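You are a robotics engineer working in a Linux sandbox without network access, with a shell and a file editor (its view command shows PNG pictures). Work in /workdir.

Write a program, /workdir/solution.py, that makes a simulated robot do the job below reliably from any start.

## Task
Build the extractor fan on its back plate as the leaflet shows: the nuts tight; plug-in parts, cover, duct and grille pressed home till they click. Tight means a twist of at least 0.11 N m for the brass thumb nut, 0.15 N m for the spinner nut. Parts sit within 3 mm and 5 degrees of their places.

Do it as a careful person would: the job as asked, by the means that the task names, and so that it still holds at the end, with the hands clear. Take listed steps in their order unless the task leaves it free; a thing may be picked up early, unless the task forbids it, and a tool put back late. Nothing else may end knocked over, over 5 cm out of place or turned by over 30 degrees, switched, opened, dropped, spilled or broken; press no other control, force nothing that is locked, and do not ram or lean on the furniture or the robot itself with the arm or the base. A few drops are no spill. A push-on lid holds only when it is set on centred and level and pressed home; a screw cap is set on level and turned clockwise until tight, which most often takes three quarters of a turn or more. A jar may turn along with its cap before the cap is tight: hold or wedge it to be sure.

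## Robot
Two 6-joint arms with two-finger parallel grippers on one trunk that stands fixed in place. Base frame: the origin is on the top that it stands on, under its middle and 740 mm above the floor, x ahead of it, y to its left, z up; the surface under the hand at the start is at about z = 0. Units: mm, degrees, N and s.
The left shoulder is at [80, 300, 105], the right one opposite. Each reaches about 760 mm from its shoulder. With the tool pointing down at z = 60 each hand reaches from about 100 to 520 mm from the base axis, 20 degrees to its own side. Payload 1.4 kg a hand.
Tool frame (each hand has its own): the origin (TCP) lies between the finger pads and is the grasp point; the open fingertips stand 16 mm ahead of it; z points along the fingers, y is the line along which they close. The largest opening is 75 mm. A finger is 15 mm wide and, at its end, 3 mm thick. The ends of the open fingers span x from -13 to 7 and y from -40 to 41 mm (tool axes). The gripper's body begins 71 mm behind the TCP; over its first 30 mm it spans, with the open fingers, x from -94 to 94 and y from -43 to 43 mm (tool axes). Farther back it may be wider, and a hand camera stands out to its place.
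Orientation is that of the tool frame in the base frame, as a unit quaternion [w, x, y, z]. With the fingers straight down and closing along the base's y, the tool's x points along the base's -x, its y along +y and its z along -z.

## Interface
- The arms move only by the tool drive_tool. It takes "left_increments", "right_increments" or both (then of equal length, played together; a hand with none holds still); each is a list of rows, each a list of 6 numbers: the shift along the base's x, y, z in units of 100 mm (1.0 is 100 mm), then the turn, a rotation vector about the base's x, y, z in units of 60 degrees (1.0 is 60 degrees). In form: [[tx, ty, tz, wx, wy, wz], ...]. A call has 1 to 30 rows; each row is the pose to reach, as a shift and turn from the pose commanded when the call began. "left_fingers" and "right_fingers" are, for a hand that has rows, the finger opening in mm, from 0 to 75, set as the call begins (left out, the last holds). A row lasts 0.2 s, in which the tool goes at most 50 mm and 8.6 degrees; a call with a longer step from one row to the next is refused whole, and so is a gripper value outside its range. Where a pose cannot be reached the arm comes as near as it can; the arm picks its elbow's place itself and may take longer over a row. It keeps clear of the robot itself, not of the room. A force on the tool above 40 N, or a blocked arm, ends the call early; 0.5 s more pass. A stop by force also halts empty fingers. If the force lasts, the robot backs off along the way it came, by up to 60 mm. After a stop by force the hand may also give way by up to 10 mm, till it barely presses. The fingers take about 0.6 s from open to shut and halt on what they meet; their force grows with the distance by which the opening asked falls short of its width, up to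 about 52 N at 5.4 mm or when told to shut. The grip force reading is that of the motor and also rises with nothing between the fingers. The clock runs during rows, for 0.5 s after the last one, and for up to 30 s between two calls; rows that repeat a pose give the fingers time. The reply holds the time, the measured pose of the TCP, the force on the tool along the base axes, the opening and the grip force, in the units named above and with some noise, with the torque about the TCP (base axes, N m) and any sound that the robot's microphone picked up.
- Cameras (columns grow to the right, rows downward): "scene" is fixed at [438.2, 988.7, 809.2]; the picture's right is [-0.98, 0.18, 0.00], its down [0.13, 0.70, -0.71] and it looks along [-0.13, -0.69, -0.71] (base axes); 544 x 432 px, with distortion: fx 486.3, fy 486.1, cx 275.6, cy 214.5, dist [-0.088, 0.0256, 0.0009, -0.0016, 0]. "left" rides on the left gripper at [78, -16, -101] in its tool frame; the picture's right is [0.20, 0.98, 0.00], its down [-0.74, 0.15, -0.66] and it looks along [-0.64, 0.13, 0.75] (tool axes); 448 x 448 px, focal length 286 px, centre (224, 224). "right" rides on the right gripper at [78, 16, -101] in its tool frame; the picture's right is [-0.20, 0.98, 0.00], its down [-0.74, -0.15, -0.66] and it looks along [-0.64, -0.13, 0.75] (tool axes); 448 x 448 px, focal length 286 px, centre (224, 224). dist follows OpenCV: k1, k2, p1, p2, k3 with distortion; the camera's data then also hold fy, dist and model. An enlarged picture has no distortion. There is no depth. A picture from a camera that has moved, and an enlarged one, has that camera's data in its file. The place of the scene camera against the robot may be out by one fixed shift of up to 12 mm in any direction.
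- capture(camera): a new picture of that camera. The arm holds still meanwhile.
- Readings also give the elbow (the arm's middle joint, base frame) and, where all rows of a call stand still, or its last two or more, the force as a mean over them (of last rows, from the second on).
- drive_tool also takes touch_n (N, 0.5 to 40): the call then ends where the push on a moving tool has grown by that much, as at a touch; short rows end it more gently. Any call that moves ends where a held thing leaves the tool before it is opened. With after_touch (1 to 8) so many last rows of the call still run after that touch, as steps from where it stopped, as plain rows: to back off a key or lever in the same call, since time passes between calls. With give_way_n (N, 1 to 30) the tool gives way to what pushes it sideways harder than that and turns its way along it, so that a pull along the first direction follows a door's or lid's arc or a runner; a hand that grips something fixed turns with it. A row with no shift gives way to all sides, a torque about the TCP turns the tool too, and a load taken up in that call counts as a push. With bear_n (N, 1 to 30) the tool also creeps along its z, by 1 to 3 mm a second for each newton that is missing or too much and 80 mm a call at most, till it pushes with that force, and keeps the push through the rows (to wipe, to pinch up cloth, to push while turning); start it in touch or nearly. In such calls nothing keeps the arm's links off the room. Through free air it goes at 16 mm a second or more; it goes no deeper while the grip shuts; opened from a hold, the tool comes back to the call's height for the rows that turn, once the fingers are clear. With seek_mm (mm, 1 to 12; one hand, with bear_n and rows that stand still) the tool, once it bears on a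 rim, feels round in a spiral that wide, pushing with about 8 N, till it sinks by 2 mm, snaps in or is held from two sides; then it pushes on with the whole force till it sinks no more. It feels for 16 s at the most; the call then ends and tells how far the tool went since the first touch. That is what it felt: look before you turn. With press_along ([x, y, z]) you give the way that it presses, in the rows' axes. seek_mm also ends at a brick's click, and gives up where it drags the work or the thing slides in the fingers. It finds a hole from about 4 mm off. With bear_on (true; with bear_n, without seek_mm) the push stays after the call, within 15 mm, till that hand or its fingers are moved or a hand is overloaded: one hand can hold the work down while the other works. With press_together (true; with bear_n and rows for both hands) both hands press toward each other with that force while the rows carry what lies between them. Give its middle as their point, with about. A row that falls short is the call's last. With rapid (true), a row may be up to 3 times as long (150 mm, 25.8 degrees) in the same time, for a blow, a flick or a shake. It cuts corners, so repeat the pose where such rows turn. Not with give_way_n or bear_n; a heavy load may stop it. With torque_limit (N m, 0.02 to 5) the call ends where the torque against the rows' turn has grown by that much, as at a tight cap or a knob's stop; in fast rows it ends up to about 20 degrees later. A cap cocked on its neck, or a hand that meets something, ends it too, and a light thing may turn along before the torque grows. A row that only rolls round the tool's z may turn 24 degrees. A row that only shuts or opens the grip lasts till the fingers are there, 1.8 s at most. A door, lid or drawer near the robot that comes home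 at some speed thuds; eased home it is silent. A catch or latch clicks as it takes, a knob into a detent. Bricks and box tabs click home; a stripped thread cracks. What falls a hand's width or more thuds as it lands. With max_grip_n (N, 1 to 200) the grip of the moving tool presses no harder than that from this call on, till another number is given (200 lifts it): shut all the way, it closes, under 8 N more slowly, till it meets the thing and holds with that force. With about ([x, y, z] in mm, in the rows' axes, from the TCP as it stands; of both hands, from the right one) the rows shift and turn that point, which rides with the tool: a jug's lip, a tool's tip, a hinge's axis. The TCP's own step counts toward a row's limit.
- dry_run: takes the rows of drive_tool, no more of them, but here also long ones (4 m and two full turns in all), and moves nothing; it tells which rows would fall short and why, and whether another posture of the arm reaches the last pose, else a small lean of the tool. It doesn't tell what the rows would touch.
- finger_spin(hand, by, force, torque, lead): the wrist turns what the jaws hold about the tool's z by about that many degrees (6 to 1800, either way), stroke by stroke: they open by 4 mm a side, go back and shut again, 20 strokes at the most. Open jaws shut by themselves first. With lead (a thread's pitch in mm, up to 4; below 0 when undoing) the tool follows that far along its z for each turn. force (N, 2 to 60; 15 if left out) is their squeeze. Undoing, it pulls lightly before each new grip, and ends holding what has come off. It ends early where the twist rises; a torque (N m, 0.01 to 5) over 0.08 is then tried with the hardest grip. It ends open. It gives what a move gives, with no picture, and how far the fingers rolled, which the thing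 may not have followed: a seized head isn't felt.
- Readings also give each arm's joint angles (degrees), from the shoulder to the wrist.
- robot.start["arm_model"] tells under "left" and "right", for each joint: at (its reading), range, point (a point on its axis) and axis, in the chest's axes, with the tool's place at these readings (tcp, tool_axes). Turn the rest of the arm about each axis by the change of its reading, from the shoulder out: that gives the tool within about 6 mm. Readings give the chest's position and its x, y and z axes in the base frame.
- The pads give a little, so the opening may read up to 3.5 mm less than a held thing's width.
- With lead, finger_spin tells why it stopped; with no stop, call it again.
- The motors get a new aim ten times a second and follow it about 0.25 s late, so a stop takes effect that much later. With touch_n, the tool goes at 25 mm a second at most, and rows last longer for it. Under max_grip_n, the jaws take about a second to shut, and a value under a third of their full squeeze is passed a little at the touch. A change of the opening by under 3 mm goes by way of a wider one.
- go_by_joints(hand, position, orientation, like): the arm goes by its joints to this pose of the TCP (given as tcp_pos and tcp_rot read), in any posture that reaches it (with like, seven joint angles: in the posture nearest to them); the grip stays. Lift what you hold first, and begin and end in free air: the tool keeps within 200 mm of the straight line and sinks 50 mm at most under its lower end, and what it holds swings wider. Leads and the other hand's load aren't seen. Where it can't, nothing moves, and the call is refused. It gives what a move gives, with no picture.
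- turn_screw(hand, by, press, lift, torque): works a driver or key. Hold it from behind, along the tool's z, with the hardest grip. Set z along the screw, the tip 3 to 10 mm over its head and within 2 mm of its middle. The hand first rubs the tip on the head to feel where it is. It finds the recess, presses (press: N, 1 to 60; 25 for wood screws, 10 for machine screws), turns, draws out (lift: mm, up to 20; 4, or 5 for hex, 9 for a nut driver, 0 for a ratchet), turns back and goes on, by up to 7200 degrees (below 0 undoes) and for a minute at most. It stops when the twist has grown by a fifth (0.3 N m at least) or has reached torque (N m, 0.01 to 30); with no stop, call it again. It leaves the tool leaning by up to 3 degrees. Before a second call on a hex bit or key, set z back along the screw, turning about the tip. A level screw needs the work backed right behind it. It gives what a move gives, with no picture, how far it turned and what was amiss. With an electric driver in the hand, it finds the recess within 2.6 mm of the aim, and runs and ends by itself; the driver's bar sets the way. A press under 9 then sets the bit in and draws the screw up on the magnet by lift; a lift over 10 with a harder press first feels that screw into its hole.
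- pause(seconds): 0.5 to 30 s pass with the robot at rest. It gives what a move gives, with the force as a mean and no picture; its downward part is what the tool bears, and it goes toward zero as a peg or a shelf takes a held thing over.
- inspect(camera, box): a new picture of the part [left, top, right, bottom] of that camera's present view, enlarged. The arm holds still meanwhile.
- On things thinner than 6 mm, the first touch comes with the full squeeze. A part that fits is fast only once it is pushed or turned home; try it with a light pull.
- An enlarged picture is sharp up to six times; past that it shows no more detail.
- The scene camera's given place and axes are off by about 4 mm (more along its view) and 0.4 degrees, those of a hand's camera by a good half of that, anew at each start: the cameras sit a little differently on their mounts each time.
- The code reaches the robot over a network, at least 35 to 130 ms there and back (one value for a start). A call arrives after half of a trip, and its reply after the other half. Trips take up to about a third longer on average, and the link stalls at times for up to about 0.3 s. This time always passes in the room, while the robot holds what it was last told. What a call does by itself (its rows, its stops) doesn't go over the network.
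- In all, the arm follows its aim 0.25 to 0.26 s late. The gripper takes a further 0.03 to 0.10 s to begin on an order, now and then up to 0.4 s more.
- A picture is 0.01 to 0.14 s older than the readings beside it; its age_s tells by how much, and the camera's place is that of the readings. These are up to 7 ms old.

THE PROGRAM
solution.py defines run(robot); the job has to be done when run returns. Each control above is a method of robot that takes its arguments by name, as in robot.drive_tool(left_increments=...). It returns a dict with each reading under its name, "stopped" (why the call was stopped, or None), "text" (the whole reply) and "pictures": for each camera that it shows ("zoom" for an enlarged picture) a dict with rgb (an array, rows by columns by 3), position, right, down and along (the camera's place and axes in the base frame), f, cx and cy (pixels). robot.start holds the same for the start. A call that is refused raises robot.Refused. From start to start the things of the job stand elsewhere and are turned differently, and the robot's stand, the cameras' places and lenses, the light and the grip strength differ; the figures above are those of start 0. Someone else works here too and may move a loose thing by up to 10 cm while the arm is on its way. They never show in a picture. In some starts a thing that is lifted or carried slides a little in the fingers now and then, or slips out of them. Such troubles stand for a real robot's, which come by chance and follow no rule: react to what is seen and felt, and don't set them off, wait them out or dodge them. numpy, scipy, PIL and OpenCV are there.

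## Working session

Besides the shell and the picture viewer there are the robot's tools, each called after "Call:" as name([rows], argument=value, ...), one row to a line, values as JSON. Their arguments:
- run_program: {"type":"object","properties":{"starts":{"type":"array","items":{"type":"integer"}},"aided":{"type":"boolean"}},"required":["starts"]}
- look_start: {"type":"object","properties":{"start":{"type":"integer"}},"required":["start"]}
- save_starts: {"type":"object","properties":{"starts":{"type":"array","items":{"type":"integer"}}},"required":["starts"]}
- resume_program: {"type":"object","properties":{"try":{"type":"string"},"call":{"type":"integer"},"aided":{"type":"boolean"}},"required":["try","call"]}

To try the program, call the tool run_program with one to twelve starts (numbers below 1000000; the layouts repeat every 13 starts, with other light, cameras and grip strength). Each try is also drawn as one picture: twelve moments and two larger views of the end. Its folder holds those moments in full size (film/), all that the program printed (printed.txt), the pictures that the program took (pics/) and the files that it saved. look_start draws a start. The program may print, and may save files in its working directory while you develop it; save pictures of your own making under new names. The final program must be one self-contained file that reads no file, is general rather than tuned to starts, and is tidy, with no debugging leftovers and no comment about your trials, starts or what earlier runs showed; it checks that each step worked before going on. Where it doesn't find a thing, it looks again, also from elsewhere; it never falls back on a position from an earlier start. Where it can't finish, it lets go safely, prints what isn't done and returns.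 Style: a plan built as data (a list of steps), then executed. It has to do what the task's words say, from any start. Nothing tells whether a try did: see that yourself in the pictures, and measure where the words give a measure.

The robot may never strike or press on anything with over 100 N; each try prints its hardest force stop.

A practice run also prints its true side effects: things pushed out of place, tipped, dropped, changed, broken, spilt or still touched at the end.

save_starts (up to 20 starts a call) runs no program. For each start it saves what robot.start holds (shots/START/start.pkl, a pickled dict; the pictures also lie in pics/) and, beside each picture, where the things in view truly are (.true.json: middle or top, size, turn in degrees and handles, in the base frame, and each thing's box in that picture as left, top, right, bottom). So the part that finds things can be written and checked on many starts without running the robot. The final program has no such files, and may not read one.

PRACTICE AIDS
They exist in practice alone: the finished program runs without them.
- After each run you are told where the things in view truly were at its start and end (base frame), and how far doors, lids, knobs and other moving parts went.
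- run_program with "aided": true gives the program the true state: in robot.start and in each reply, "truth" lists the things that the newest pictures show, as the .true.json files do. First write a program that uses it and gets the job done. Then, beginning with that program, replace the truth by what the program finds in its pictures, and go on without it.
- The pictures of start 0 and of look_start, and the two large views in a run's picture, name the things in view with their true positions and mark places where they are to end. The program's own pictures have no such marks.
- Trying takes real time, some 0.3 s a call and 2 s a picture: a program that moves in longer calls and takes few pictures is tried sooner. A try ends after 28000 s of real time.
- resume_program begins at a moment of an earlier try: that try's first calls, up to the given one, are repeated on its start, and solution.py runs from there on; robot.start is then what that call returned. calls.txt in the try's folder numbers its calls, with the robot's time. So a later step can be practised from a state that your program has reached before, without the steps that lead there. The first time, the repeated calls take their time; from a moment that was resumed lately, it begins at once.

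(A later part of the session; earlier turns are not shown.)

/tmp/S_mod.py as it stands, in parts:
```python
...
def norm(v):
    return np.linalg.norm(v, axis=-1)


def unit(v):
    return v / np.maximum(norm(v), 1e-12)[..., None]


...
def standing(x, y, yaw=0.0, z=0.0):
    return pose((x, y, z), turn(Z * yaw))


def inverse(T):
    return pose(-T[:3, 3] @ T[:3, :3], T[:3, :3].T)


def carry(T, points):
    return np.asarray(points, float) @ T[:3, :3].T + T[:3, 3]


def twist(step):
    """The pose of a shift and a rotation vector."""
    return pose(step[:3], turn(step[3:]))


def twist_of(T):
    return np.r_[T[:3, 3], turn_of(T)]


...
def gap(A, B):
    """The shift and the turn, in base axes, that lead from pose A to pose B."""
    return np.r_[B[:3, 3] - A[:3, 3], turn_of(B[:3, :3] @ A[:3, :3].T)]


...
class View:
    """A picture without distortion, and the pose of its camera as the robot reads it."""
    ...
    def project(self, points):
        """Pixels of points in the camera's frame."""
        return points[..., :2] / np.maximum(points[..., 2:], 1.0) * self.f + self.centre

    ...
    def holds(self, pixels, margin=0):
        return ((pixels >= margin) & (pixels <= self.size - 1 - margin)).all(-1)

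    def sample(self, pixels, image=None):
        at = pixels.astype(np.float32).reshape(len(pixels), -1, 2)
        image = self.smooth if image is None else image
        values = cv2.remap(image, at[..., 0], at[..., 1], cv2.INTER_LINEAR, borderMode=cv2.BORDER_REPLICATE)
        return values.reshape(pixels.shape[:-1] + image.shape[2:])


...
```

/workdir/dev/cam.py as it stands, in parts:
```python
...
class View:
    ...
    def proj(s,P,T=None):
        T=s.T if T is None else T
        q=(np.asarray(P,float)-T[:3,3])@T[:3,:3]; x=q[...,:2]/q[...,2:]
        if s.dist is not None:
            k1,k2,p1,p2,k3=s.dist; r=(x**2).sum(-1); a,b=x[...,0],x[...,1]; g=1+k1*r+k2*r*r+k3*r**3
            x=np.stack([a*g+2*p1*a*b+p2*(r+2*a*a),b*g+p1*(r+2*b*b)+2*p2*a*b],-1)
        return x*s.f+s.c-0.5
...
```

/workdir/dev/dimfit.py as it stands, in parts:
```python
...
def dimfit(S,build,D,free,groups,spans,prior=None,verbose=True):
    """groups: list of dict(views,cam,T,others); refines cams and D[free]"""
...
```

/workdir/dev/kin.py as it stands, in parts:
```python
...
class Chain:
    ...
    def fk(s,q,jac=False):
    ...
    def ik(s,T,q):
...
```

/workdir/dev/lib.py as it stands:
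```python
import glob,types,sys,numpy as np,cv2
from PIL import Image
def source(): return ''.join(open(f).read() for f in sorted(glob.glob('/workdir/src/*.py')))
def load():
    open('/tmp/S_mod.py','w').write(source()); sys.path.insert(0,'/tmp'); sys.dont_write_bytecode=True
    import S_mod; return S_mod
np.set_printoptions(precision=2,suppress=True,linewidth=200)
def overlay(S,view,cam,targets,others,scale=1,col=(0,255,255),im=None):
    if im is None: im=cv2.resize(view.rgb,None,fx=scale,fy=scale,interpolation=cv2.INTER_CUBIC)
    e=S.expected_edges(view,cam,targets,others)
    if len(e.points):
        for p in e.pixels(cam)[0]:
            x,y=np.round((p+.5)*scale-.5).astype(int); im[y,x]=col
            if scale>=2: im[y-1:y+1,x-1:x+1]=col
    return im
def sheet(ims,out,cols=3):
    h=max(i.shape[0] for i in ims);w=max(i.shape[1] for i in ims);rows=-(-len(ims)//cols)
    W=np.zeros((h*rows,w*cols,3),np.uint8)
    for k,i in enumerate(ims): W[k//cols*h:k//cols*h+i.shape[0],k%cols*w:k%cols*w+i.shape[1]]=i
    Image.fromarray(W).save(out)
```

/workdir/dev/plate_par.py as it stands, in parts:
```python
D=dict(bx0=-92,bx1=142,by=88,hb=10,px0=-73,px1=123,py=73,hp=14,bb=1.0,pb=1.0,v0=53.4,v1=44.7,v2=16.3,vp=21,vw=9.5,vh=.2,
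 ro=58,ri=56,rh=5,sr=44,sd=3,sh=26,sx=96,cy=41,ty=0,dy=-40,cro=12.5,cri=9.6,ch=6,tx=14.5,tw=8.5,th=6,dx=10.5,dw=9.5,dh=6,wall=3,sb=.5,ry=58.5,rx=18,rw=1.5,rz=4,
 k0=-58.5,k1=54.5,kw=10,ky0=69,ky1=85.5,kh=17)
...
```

View /tmp/a.png

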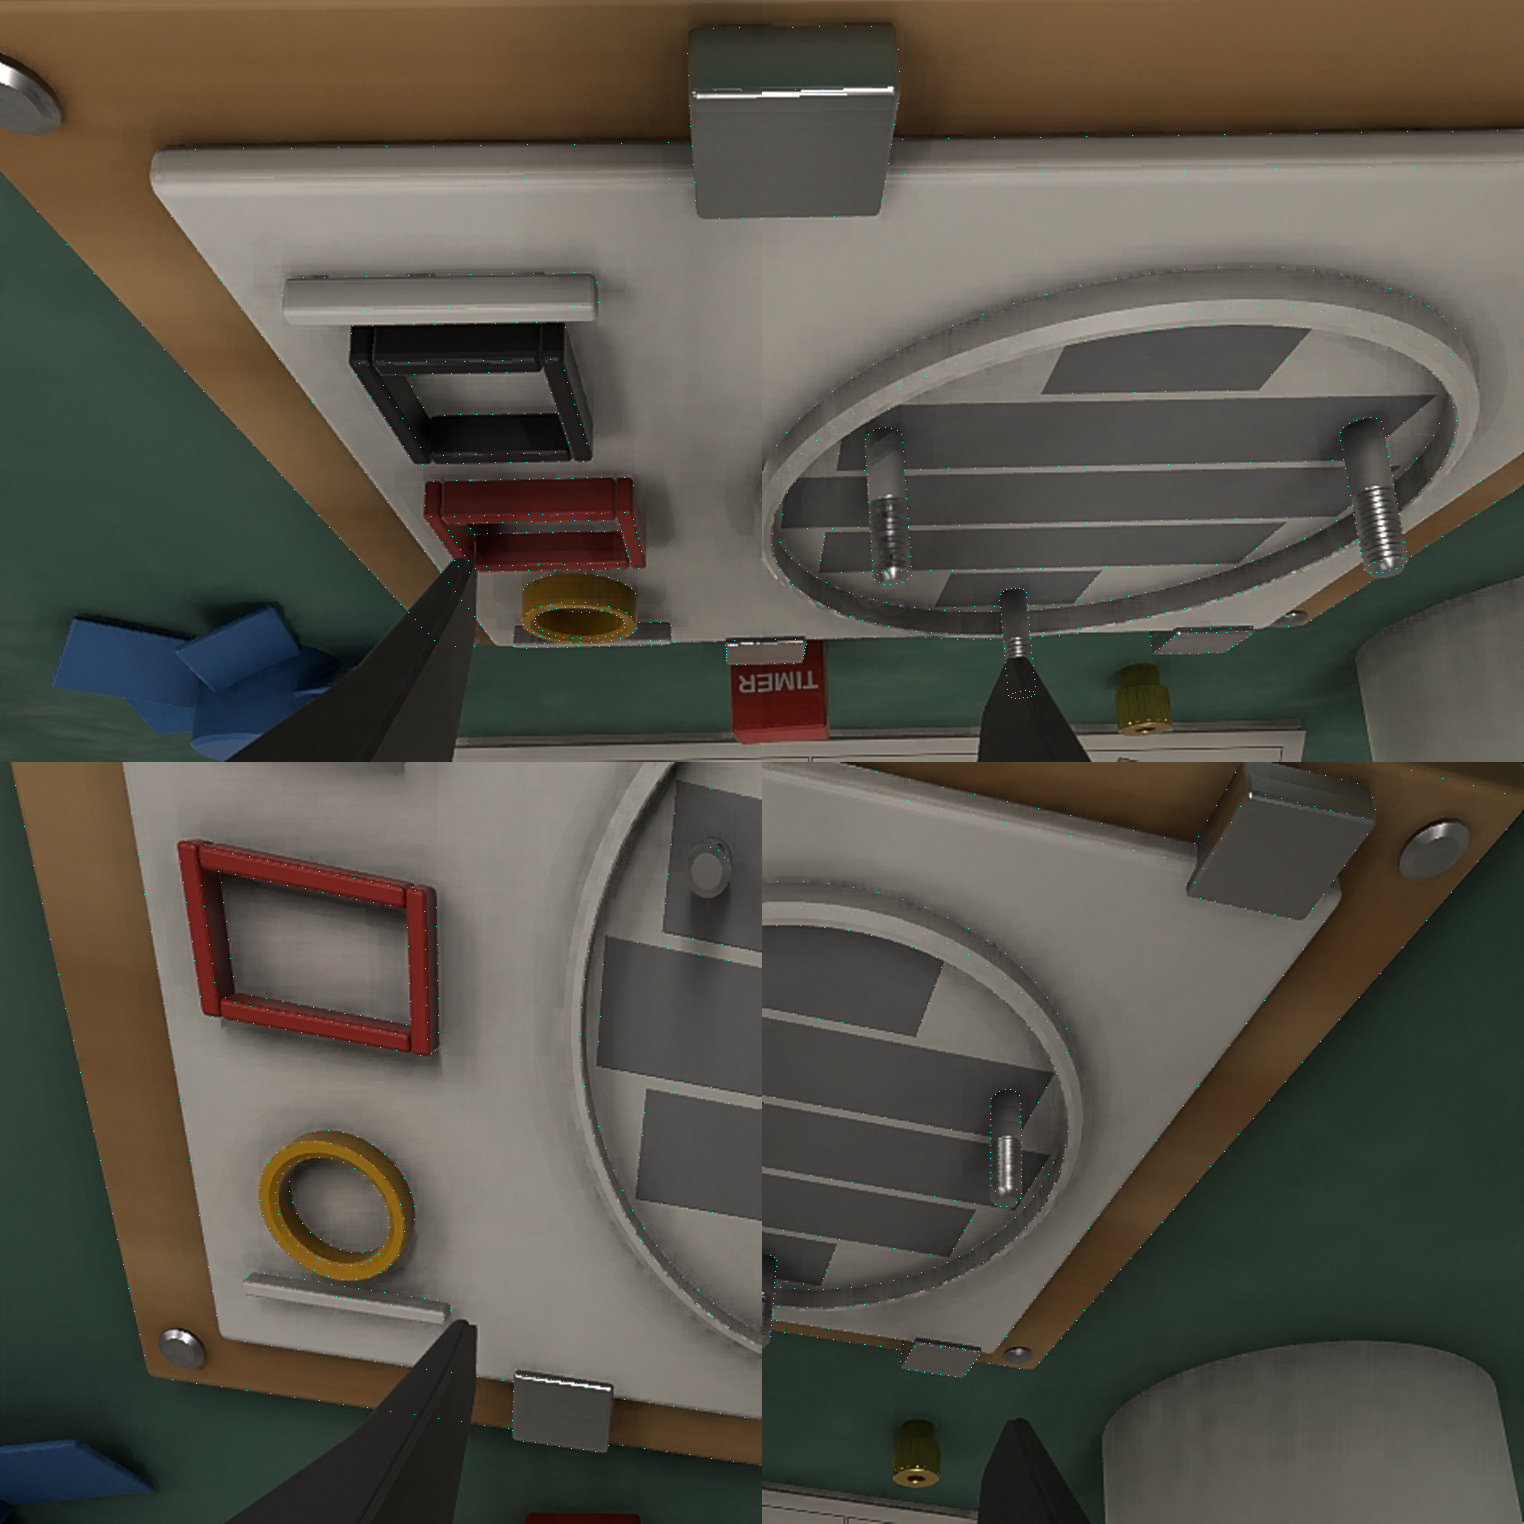

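```bash
cd /workdir/dev
cat > t3.py <<'E'
from lib import *; S=load()
import pickle, kin
from plate_par import *
from scipy.optimize import least_squares
log=pickle.load(open('../runs/006_start6/log.pkl','rb')); D,cams=pickle.load(open('/tmp/D.pkl','rb'))
P=S.standing(386.2,216.3,-90.2)
# side face of board: colour along z on the face y=-88
for i,j in((7,1),(7,2),(6,2),(8,2)):
    v=S.View(log[i][1][j]); z=np.arange(-6,12,1.)
    for x in(-40,20,100):
        p=v.project(S.carry(S.inverse(cams[i])@P,np.c_[0*z+x,0*z-88,z]))
        if v.holds(p).all(): c=v.sample(p[None])[0]; print(i,x,(c[:,0]-c[:,1]).round().astype(int))
print(z,D['hp'])
ch=kin.Chain(1)
mount=S.inverse(ch.fk(np.delete(log[0][0]['left_joint angles'],2)))@S.View(log[0][1][0]).read
for r,pics in log:
    m=S.inverse(ch.fk(np.delete(r['left_joint angles'],2)))@S.View(pics[0]).read; print(S.twist_of(m))
mount=S.twist(np.mean([S.twist_of(S.inverse(ch.fk(np.delete(r['left_joint angles'],2)))@S.View(p[0]).read) for r,p in log],0))
qs=[ch.ik(S.View(p[0]).read@S.inverse(mount),np.delete(r['left_joint angles'],2)) for r,p in log]
def grav(q):
    T,J=ch.fk(q,True); J=J*180/np.pi
    c=T[:3,:3]@[-44,0,-110]; Jz=J[2]+np.cross(J[3:].T,c)[:,2]
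    return Jz/300
def res(x,show=False):
    out=[]
    for q,c in zip(qs,cams):
        T=S.standing(*x[18:22])@ch.fk(q+x[:6]+x[6:12]*grav(q))@mount@S.twist(x[12:18])
        out.append(S.gap(T,c)/[.3,.3,.3,.1,.1,.1])
    if show: print(np.array(out)*[.3,.3,.3,.1,.1,.1])
    return np.r_[np.ravel(out),x[:6]/3,x[6:12]/cp,x[12:15]/1.5,x[15:18]/.2,x[18:22]/[10,10,1,3]]
for cp in(1e-3,2):
    x=least_squares(res,np.zeros(22)).x; print(x[:6],x[6:12],x[12:18],x[18:]); res(x,1)
print(np.array(qs))
E
python3 t3.py
```

```text
7 20 [-12 -10 -10  -7   7  11  12  12  12  11  11  12  13  13  18  22  22  21]
7 -40 [-10 -10  -8  -5   6  10  11  11  11  11  11  11  12  11  16  20  18  18]
[-6. -5. -4. -3. -2. -1.  0.  1.  2.  3.  4.  5.  6.  7.  8.  9. 10. 11.] 14.737464900238699
[ 77.63 -16.07 -99.37 -34.4  -27.98  74.58]
[ 77.83 -16.4  -99.29 -34.32 -27.89  74.71]
[ 78.06 -16.71 -99.49 -34.32 -27.93  74.68]
[ 78.16 -15.93 -99.21 -34.34 -27.96  74.56]
[ 78.15 -15.79 -99.89 -34.44 -27.88  74.72]
[ 77.93 -16.81 -99.35 -34.36 -27.92  74.62]
[ 78.5  -16.7  -99.59 -34.3  -28.01  74.62]
[ 79.17 -16.42 -99.69 -34.35 -27.93  74.68]
[ 78.39 -16.12 -99.55 -34.4  -27.95  74.66]
[-0.83 -0.45  1.2   3.81 -1.3  -1.46] [ 0.  0. -0. -0.  0. -0.] [ 2.37 -0.29  1.59 -0.17  0.15  0.02] [20.98  1.75 -0.98 -2.74]
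[[-0.46 -1.12 -0.1  -0.11 -0.34 -0.12]
 [ 0.02  0.74  0.23 -0.03 -0.05  0.15]
 [ 0.13  0.29 -0.22 -0.04 -0.11 -0.03]
 [ 0.12 -0.88 -0.04 -0.01 -0.23  0.15]
 [-0.02  0.35 -0.38  0.06  0.04  0.28]
 [ 0.38 -0.47 -0.09  0.   -0.1  -0.16]
 [-0.47  0.27  0.57 -0.03  0.21  0.1 ]
 [ 0.17  0.8  -0.22  0.08  0.11 -0.16]
 [ 0.15  0.03  0.24  0.33  0.12  0.04]]
[-0.8  -0.43  1.5   4.   -1.29 -1.39] [-0.    0.15  0.54 -1.78  0.97 -0.  ] [ 2.34 -0.56  2.03 -0.18  0.12 -0.01] [21.27  1.76 -1.   -3.71]
[[-0.29 -0.94 -0.09 -0.05 -0.21 -0.15]
 [-0.01  0.99  0.11  0.03  0.1   0.12]
 [-0.05  0.45 -0.07 -0.04  0.04 -0.06]
 [ 0.21 -0.72 -0.03  0.06 -0.15  0.12]
 [-0.02  0.49 -0.21  0.1   0.09  0.25]
 [ 0.12 -0.37  0.18 -0.02  0.03 -0.19]
 [-0.17  0.01  0.32 -0.09  0.06  0.08]
 [ 0.19  0.37 -0.27 -0.07 -0.1  -0.18]
 [ 0.04 -0.28  0.03  0.21 -0.    0.01]]
[[ 14.93  27.68  68.28  83.37  89.81  14.18]
 [ 15.21  33.25  70.04  76.08  89.79  14.76]
 [  5.3   16.4   91.69  72.31  89.86  64.77]
 [ 28.33  23.5   81.41  74.5   89.65 -41.1 ]
 [ 31.6   12.63  98.76  69.3   89.63 -77.54]
 [  3.35   7.79 104.73  68.27  89.89  92.68]
 [ 25.   -16.75 121.06  44.16 103.38  21.57]
 [ 35.18 -32.9  148.16  21.52 115.72  24.23]
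 [ 38.7   -8.87 128.87  26.49 114.24  22.48]]
```

```bash
cd /workdir
cat > solution.py <<'E'
import sys; sys.path.insert(0,'/workdir/dev')
from kin import *
from cam import View
import pickle
def run(robot):
    log=[]
    sv=View(robot.start['pictures']['scene']); seen=set()
    for t in robot.start['truth']:
        if 'box' not in t or (t['name'] in seen): continue
        seen.add(t['name']); b=t['box']; c=np.array([b[0]+b[2],b[1]+b[3]])/2; h=max(22,max(b[2]-b[0],b[3]-b[1])*.6)
        box=[max(0,int(c[0]-h)),max(0,int(c[1]-h*.8)),min(544,int(c[0]+h)),min(432,int(c[1]+h*.8))]
        log.append((t,robot.inspect(camera='scene',box=box)['pictures']['zoom']))
    pickle.dump(log,open('log.pkl','wb'))
E
```

```text
(no output)
```

Call:
run_program(starts=[0,9,10], aided=true)

```text
start 0: the program ran to its end; ended at 0 s after 0 calls; force stops 0; side effects: none; picture: runs/008_start0/film.png
truly, at the start (base frame, mm): motor grommet middle [252.0, 352.0, 5.0], turned 73.0 degrees; motor grommet middle [400.0, 339.0, 5.0], turned 39.0 degrees; motor grommet middle [610.0, 436.0, 5.0], turned 153.0 degrees; fan motor middle [245.0, 52.0, 39.0], turned 40.0 degrees; impeller middle [316.0, -96.0, 15.0], turned -38.0 degrees; brass thumb nut middle [526.0, 67.0, 11.0], turned 112.0 degrees; brass thumb nut middle [150.0, 112.0, 11.0], turned 102.0 degrees; brass thumb nut middle [346.0, 296.0, 11.0], turned 115.0 degrees; spinner nut middle [192.0, -131.0, 10.0], turned 129.0 degrees; motor capacitor middle [82.0, 89.0, 16.0], turned 66.0 degrees; timer module middle [209.0, 194.0, 15.0], turned -62.0 degrees; damp sensor middle [187.0, -57.0, 13.0], turned 21.0 degrees; wiring cover middle [306.0, -297.0, 21.0], turned -86.0 degrees;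 fan duct middle [641.0, 231.0, 46.0], turned -76.0 degrees; fan grille middle [456.0, 463.0, 12.0], turned -57.0 degrees; fan leaflet middle [657.0, -66.0, 133.0], turned -135.0 degrees
truly, at the end (base frame, mm): motor grommet middle [252.0, 352.0, 5.0], turned 73.0 degrees; motor grommet middle [400.0, 339.0, 5.0], turned 39.0 degrees; motor grommet middle [610.0, 436.0, 5.0], turned 153.0 degrees; fan motor middle [245.0, 52.0, 39.0], turned 40.0 degrees; impeller middle [316.0, -96.0, 15.0], turned -38.0 degrees; brass thumb nut middle [526.0, 67.0, 11.0], turned 112.0 degrees; brass thumb nut middle [150.0, 112.0, 11.0], turned 102.0 degrees; brass thumb nut middle [346.0, 296.0, 11.0], turned 115.0 degrees; spinner nut middle [192.0, -131.0, 10.0], turned 129.0 degrees; motor capacitor middle [82.0, 89.0, 16.0], turned 66.0 degrees; timer module middle [209.0, 194.0, 15.0], turned -62.0 degrees; damp sensor middle [187.0, -57.0, 13.0], turned 21.0 degrees; wiring cover middle [306.0, -297.0, 21.0], turned -86.0 degrees; fan duct middle [641.0, 231.0, 46.0], turned -76.0 degrees; fan grille middle [456.0, 463.0, 12.0], turned -57.0 degrees; fan leaflet middle [657.0, -66.0, 133.0], turned -135.0 degrees

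start 9: the program ran to its end; ended at 0 s after 0 calls; force stops 0; side effects: none; picture: runs/008_start9/film.png
truly, at the start (base frame, mm): motor grommet middle [422.0, 301.0, 5.0], turned 180.0 degrees; motor grommet middle [533.0, 183.0, 5.0], turned 163.0 degrees; motor grommet middle [173.0, -4.0, 5.0], turned -51.0 degrees; fan motor middle [347.0, 349.0, 39.0], turned 109.0 degrees; impeller middle [363.0, -139.0, 15.0], turned 71.0 degrees; brass thumb nut middle [307.0, 178.0, 11.0], turned -27.0 degrees; brass thumb nut middle [397.0, 250.0, 11.0], turned 116.0 degrees; brass thumb nut middle [217.0, -10.0, 11.0], turned -74.0 degrees; spinner nut middle [292.0, 231.0, 10.0], turned 161.0 degrees; motor capacitor middle [110.0, 120.0, 16.0], turned 104.0 degrees; timer module middle [290.0, -18.0, 15.0], turned -90.0 degrees; damp sensor middle [220.0, 163.0, 13.0], turned 15.0 degrees; wiring cover middle [140.0, -120.0, 21.0], turned -67.0 degrees; fan duct middle [712.0, 193.0, 46.0], turned -47.0 degrees; fan grille middle [492.0, 429.0, 12.0], turned -28.0 degrees; fan leaflet middle [620.0, -186.0, 133.0], turned -137.0 degrees
truly, at the end (base frame, mm): motor grommet middle [422.0, 301.0, 5.0], turned 180.0 degrees; motor grommet middle [533.0, 183.0, 5.0], turned 163.0 degrees; motor grommet middle [173.0, -4.0, 5.0], turned -51.0 degrees; fan motor middle [347.0, 349.0, 39.0], turned 109.0 degrees; impeller middle [363.0, -139.0, 15.0], turned 71.0 degrees; brass thumb nut middle [307.0, 178.0, 11.0], turned -27.0 degrees; brass thumb nut middle [397.0, 250.0, 11.0], turned 116.0 degrees; brass thumb nut middle [217.0, -10.0, 11.0], turned -74.0 degrees; spinner nut middle [292.0, 231.0, 10.0], turned 161.0 degrees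; motor capacitor middle [110.0, 120.0, 16.0], turned 104.0 degrees; timer module middle [290.0, -18.0, 15.0], turned -90.0 degrees; damp sensor middle [220.0, 163.0, 13.0], turned 15.0 degrees; wiring cover middle [140.0, -120.0, 21.0], turned -67.0 degrees; fan duct middle [712.0, 193.0, 46.0], turned -47.0 degrees; fan grille middle [492.0, 429.0, 12.0], turned -28.0 degrees; fan leaflet middle [620.0, -186.0, 133.0], turned -137.0 degrees

start 10: the program ran to its end; ended at 0 s after 0 calls; force stops 0; side effects: none; picture: runs/008_start10/film.png
truly, at the start (base frame, mm): motor grommet middle [195.0, 209.0, 5.0], turned 104.0 degrees; motor grommet middle [644.0, 101.0, 5.0], turned 135.0 degrees; motor grommet middle [389.0, 253.0, 5.0], turned 117.0 degrees; fan motor middle [197.0, 17.0, 39.0], turned 14.0 degrees; impeller middle [462.0, -73.0, 15.0], turned -52.0 degrees; brass thumb nut middle [616.0, 53.0, 11.0], turned 9.0 degrees; brass thumb nut middle [512.0, 4.0, 11.0], turned -32.0 degrees; brass thumb nut middle [344.0, 275.0, 11.0], turned 140.0 degrees; spinner nut middle [327.0, 0.0, 10.0], turned -94.0 degrees; motor capacitor middle [306.0, 150.0, 16.0], turned -42.0 degrees; timer module middle [371.0, -121.0, 15.0], turned -123.0 degrees; damp sensor middle [297.0, -114.0, 13.0], turned 77.0 degrees; wiring cover middle [238.0, -232.0, 21.0], turned 73.0 degrees; fan duct middle [684.0, 253.0, 46.0], turned 136.0 degrees; fan grille middle [544.0, 370.0, 12.0], turned 108.0 degrees; fan leaflet middle [685.0, -112.0, 133.0], turned -138.0 degrees
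truly, at the end (base frame, mm): motor grommet middle [195.0, 209.0, 5.0], turned 104.0 degrees; motor grommet middle [644.0, 101.0, 5.0], turned 135.0 degrees; motor grommet middle [389.0, 253.0, 5.0], turned 117.0 degrees; fan motor middle [197.0, 17.0, 39.0], turned 14.0 degrees; impeller middle [462.0, -73.0, 15.0], turned -52.0 degrees; brass thumb nut middle [616.0, 53.0, 11.0], turned 9.0 degrees; brass thumb nut middle [512.0, 4.0, 11.0], turned -32.0 degrees; brass thumb nut middle [344.0, 275.0, 11.0], turned 140.0 degrees; spinner nut middle [327.0, 0.0, 10.0], turned -94.0 degrees; motor capacitor middle [306.0, 150.0, 16.0], turned -42.0 degrees; timer module middle [371.0, -121.0, 15.0], turned -123.0 degrees; damp sensor middle [297.0, -114.0, 13.0], turned 77.0 degrees; wiring cover middle [238.0, -232.0, 21.0], turned 73.0 degrees; fan duct middle [684.0, 253.0, 46.0], turned 136.0 degrees; fan grille middle [544.0, 370.0, 12.0], turned 108.0 degrees; fan leaflet middle [685.0, -112.0, 133.0], turned -138.0 degrees
```

```bash
cd /workdir/dev; ls -d ../runs/*; cat > t4.py <<'E'
from lib import *; S=load()
import pickle,glob
L=[x for f in sorted(glob.glob('../runs/0*/log.pkl'))[-3:] for x in pickle.load(open(f,'rb'))]
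def side(t,p,half,top,res):
    v=S.View(p); c=np.array(t['centre'])*[1,1,0]; d=S.unit((c-v.read[:3,3])*[1,1,0]); r=np.cross(d,S.Z)
    return v.rgb
ims=[]
for n in('fan motor','impeller','fan grille','spinner nut','brass thumb nut','fan leaflet'):
    ims+=[p['rgb'] for t,p in L if t['name']==n][:2 if n!='fan leaflet' else 2]
sheet([cv2.resize(cv2.convertScaleAbs(i,alpha=1.4),None,fx=.75,fy=.75,interpolation=cv2.INTER_AREA) for i in ims],'/tmp/a.png',4)
E
python3 t4.py
```

```text
../runs/002_start6
../runs/003_start6
../runs/004_start6
../runs/005_start6
../runs/006_start6
../runs/007_start6
../runs/008_start0
../runs/008_start10
../runs/008_start9Traceback (most recent call last):
  File "/workdir/dev/t4.py", line 10, in <module>
    sheet([cv2.resize(cv2.convertScaleAbs(i,alpha=1.4),None,fx=.75,fy=.75,interpolation=cv2.INTER_AREA) for i in ims],'/tmp/a.png',4)
    ~~~~~^^^^^^^^^^^^^^^^^^^^^^^^^^^^^^^^^^^^^^^^^^^^^^^^^^^^^^^^^^^^^^^^^^^^^^^^^^^^^^^^^^^^^^^^^^^^^^^^^^^^^^^^^^^^^^^^^^^^^^^^^^^^
  File "/workdir/dev/lib.py", line 17, in sheet
    h=max(i.shape[0] for i in ims);w=max(i.shape[1] for i in ims);rows=-(-len(ims)//cols)
ValueError: max() iterable argument is empty
```

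View /tmp/a.png

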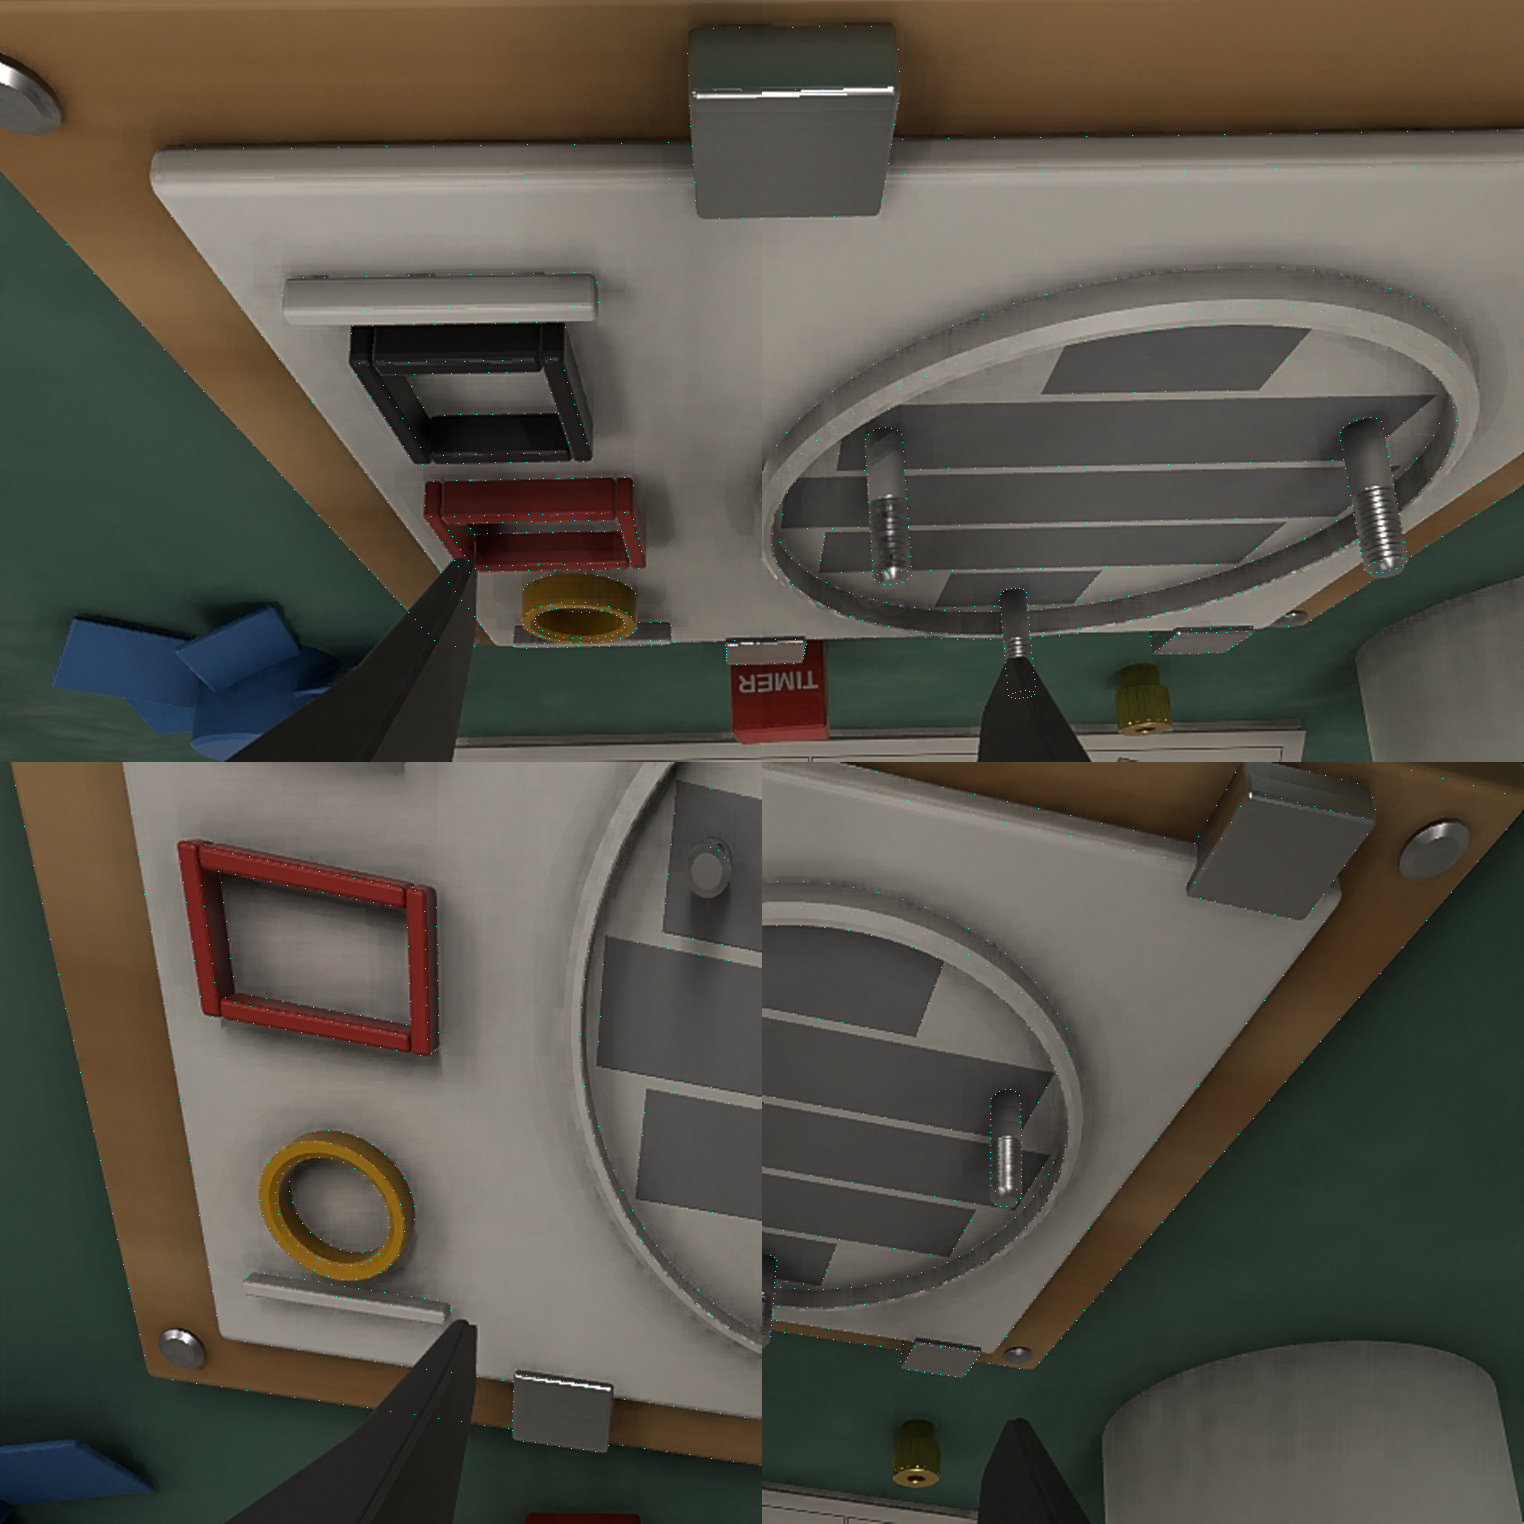

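```bash
cd /workdir; rm /tmp/a.png; cat > solution.py <<'E'
import sys; sys.path.insert(0,'/workdir/dev')
from kin import *
from cam import View
import pickle
def run(robot):
    log=[]
    sv=View(robot.start['pictures']['scene'])
    for t in robot.start['truth']:
        c=sv.proj(t['centre']); h=max(30,max(t['size'])*.62*sv.f[0]/np.linalg.norm(sv.T[:3,3]-t['centre']))
        box=[max(0,int(c[0]-h)),max(0,int(c[1]-h*.8)),min(544,int(c[0]+h)),min(432,int(c[1]+h*.8))]
        log.append((t,robot.inspect(camera='scene',box=box)['pictures']['zoom']))
    pickle.dump(log,open('log.pkl','wb'))
E
sed -i 's/\[-3:\]/[-2:]/' dev/t4.py
```

```text
(no output)
```

Call:
run_program(starts=[0,10], aided=true)

```text
start 0: the program ran to its end; ended at 1 s after 16 calls; force stops 0; side effects: none; picture: runs/009_start0/film.png
truly, at the start (base frame, mm): motor grommet middle [252.0, 352.0, 5.0], turned 73.0 degrees; motor grommet middle [400.0, 339.0, 5.0], turned 39.0 degrees; motor grommet middle [610.0, 436.0, 5.0], turned 153.0 degrees; fan motor middle [245.0, 52.0, 39.0], turned 40.0 degrees; impeller middle [316.0, -96.0, 15.0], turned -38.0 degrees; brass thumb nut middle [526.0, 67.0, 11.0], turned 112.0 degrees; brass thumb nut middle [150.0, 112.0, 11.0], turned 102.0 degrees; brass thumb nut middle [346.0, 296.0, 11.0], turned 115.0 degrees; spinner nut middle [192.0, -131.0, 10.0], turned 129.0 degrees; motor capacitor middle [82.0, 89.0, 16.0], turned 66.0 degrees; timer module middle [209.0, 194.0, 15.0], turned -62.0 degrees; damp sensor middle [187.0, -57.0, 13.0], turned 21.0 degrees; wiring cover middle [306.0, -297.0, 21.0], turned -86.0 degrees; fan duct middle [641.0, 231.0, 46.0], turned -76.0 degrees; fan grille middle [456.0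, 463.0, 12.0], turned -57.0 degrees; fan leaflet middle [657.0, -66.0, 133.0], turned -135.0 degrees
truly, at the end (base frame, mm): motor grommet middle [252.0, 352.0, 5.0], turned 73.0 degrees; motor grommet middle [400.0, 339.0, 5.0], turned 39.0 degrees; motor grommet middle [610.0, 436.0, 5.0], turned 153.0 degrees; fan motor middle [245.0, 52.0, 39.0], turned 40.0 degrees; impeller middle [316.0, -96.0, 15.0], turned -38.0 degrees; brass thumb nut middle [526.0, 67.0, 11.0], turned 112.0 degrees; brass thumb nut middle [150.0, 112.0, 11.0], turned 102.0 degrees; brass thumb nut middle [346.0, 296.0, 11.0], turned 115.0 degrees; spinner nut middle [192.0, -131.0, 10.0], turned 129.0 degrees; motor capacitor middle [82.0, 89.0, 16.0], turned 66.0 degrees; timer module middle [209.0, 194.0, 15.0], turned -62.0 degrees; damp sensor middle [187.0, -57.0, 13.0], turned 21.0 degrees; wiring cover middle [306.0, -297.0, 21.0], turned -86.0 degrees; fan duct middle [641.0, 231.0, 46.0], turned -76.0 degrees; fan grille middle [456.0, 463.0, 12.0], turned -57.0 degrees; fan leaflet middle [657.0, -66.0, 133.0], turned -135.0 degrees

start 10: the program ran to its end; ended at 1 s after 16 calls; force stops 0; side effects: none; picture: runs/009_start10/film.png
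truly, at the start (base frame, mm): motor grommet middle [195.0, 209.0, 5.0], turned 104.0 degrees; motor grommet middle [644.0, 101.0, 5.0], turned 135.0 degrees; motor grommet middle [389.0, 253.0, 5.0], turned 117.0 degrees; fan motor middle [197.0, 17.0, 39.0], turned 14.0 degrees; impeller middle [462.0, -73.0, 15.0], turned -52.0 degrees; brass thumb nut middle [616.0, 53.0, 11.0], turned 9.0 degrees; brass thumb nut middle [512.0, 4.0, 11.0], turned -32.0 degrees; brass thumb nut middle [344.0, 275.0, 11.0], turned 140.0 degrees; spinner nut middle [327.0, 0.0, 10.0], turned -94.0 degrees; motor capacitor middle [306.0, 150.0, 16.0], turned -42.0 degrees; timer module middle [371.0, -121.0, 15.0], turned -123.0 degrees; damp sensor middle [297.0, -114.0, 13.0], turned 77.0 degrees; wiring cover middle [238.0, -232.0, 21.0], turned 73.0 degrees; fan duct middle [684.0, 253.0, 46.0], turned 136.0 degrees; fan grille middle [544.0, 370.0, 12.0], turned 108.0 degrees; fan leaflet middle [685.0, -112.0, 133.0], turned -138.0 degrees
truly, at the end (base frame, mm): motor grommet middle [195.0, 209.0, 5.0], turned 104.0 degrees; motor grommet middle [644.0, 101.0, 5.0], turned 135.0 degrees; motor grommet middle [389.0, 253.0, 5.0], turned 117.0 degrees; fan motor middle [197.0, 17.0, 39.0], turned 14.0 degrees; impeller middle [462.0, -73.0, 15.0], turned -52.0 degrees; brass thumb nut middle [616.0, 53.0, 11.0], turned 9.0 degrees; brass thumb nut middle [512.0, 4.0, 11.0], turned -32.0 degrees; brass thumb nut middle [344.0, 275.0, 11.0], turned 140.0 degrees; spinner nut middle [327.0, 0.0, 10.0], turned -94.0 degrees; motor capacitor middle [306.0, 150.0, 16.0], turned -42.0 degrees; timer module middle [371.0, -121.0, 15.0], turned -123.0 degrees; damp sensor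 middle [297.0, -114.0, 13.0], turned 77.0 degrees; wiring cover middle [238.0, -232.0, 21.0], turned 73.0 degrees; fan duct middle [684.0, 253.0, 46.0], turned 136.0 degrees; fan grille middle [544.0, 370.0, 12.0], turned 108.0 degrees; fan leaflet middle [685.0, -112.0, 133.0], turned -138.0 degrees
```

```bash
cd /workdir/dev; python3 t4.py
```

```text
(no output)
```

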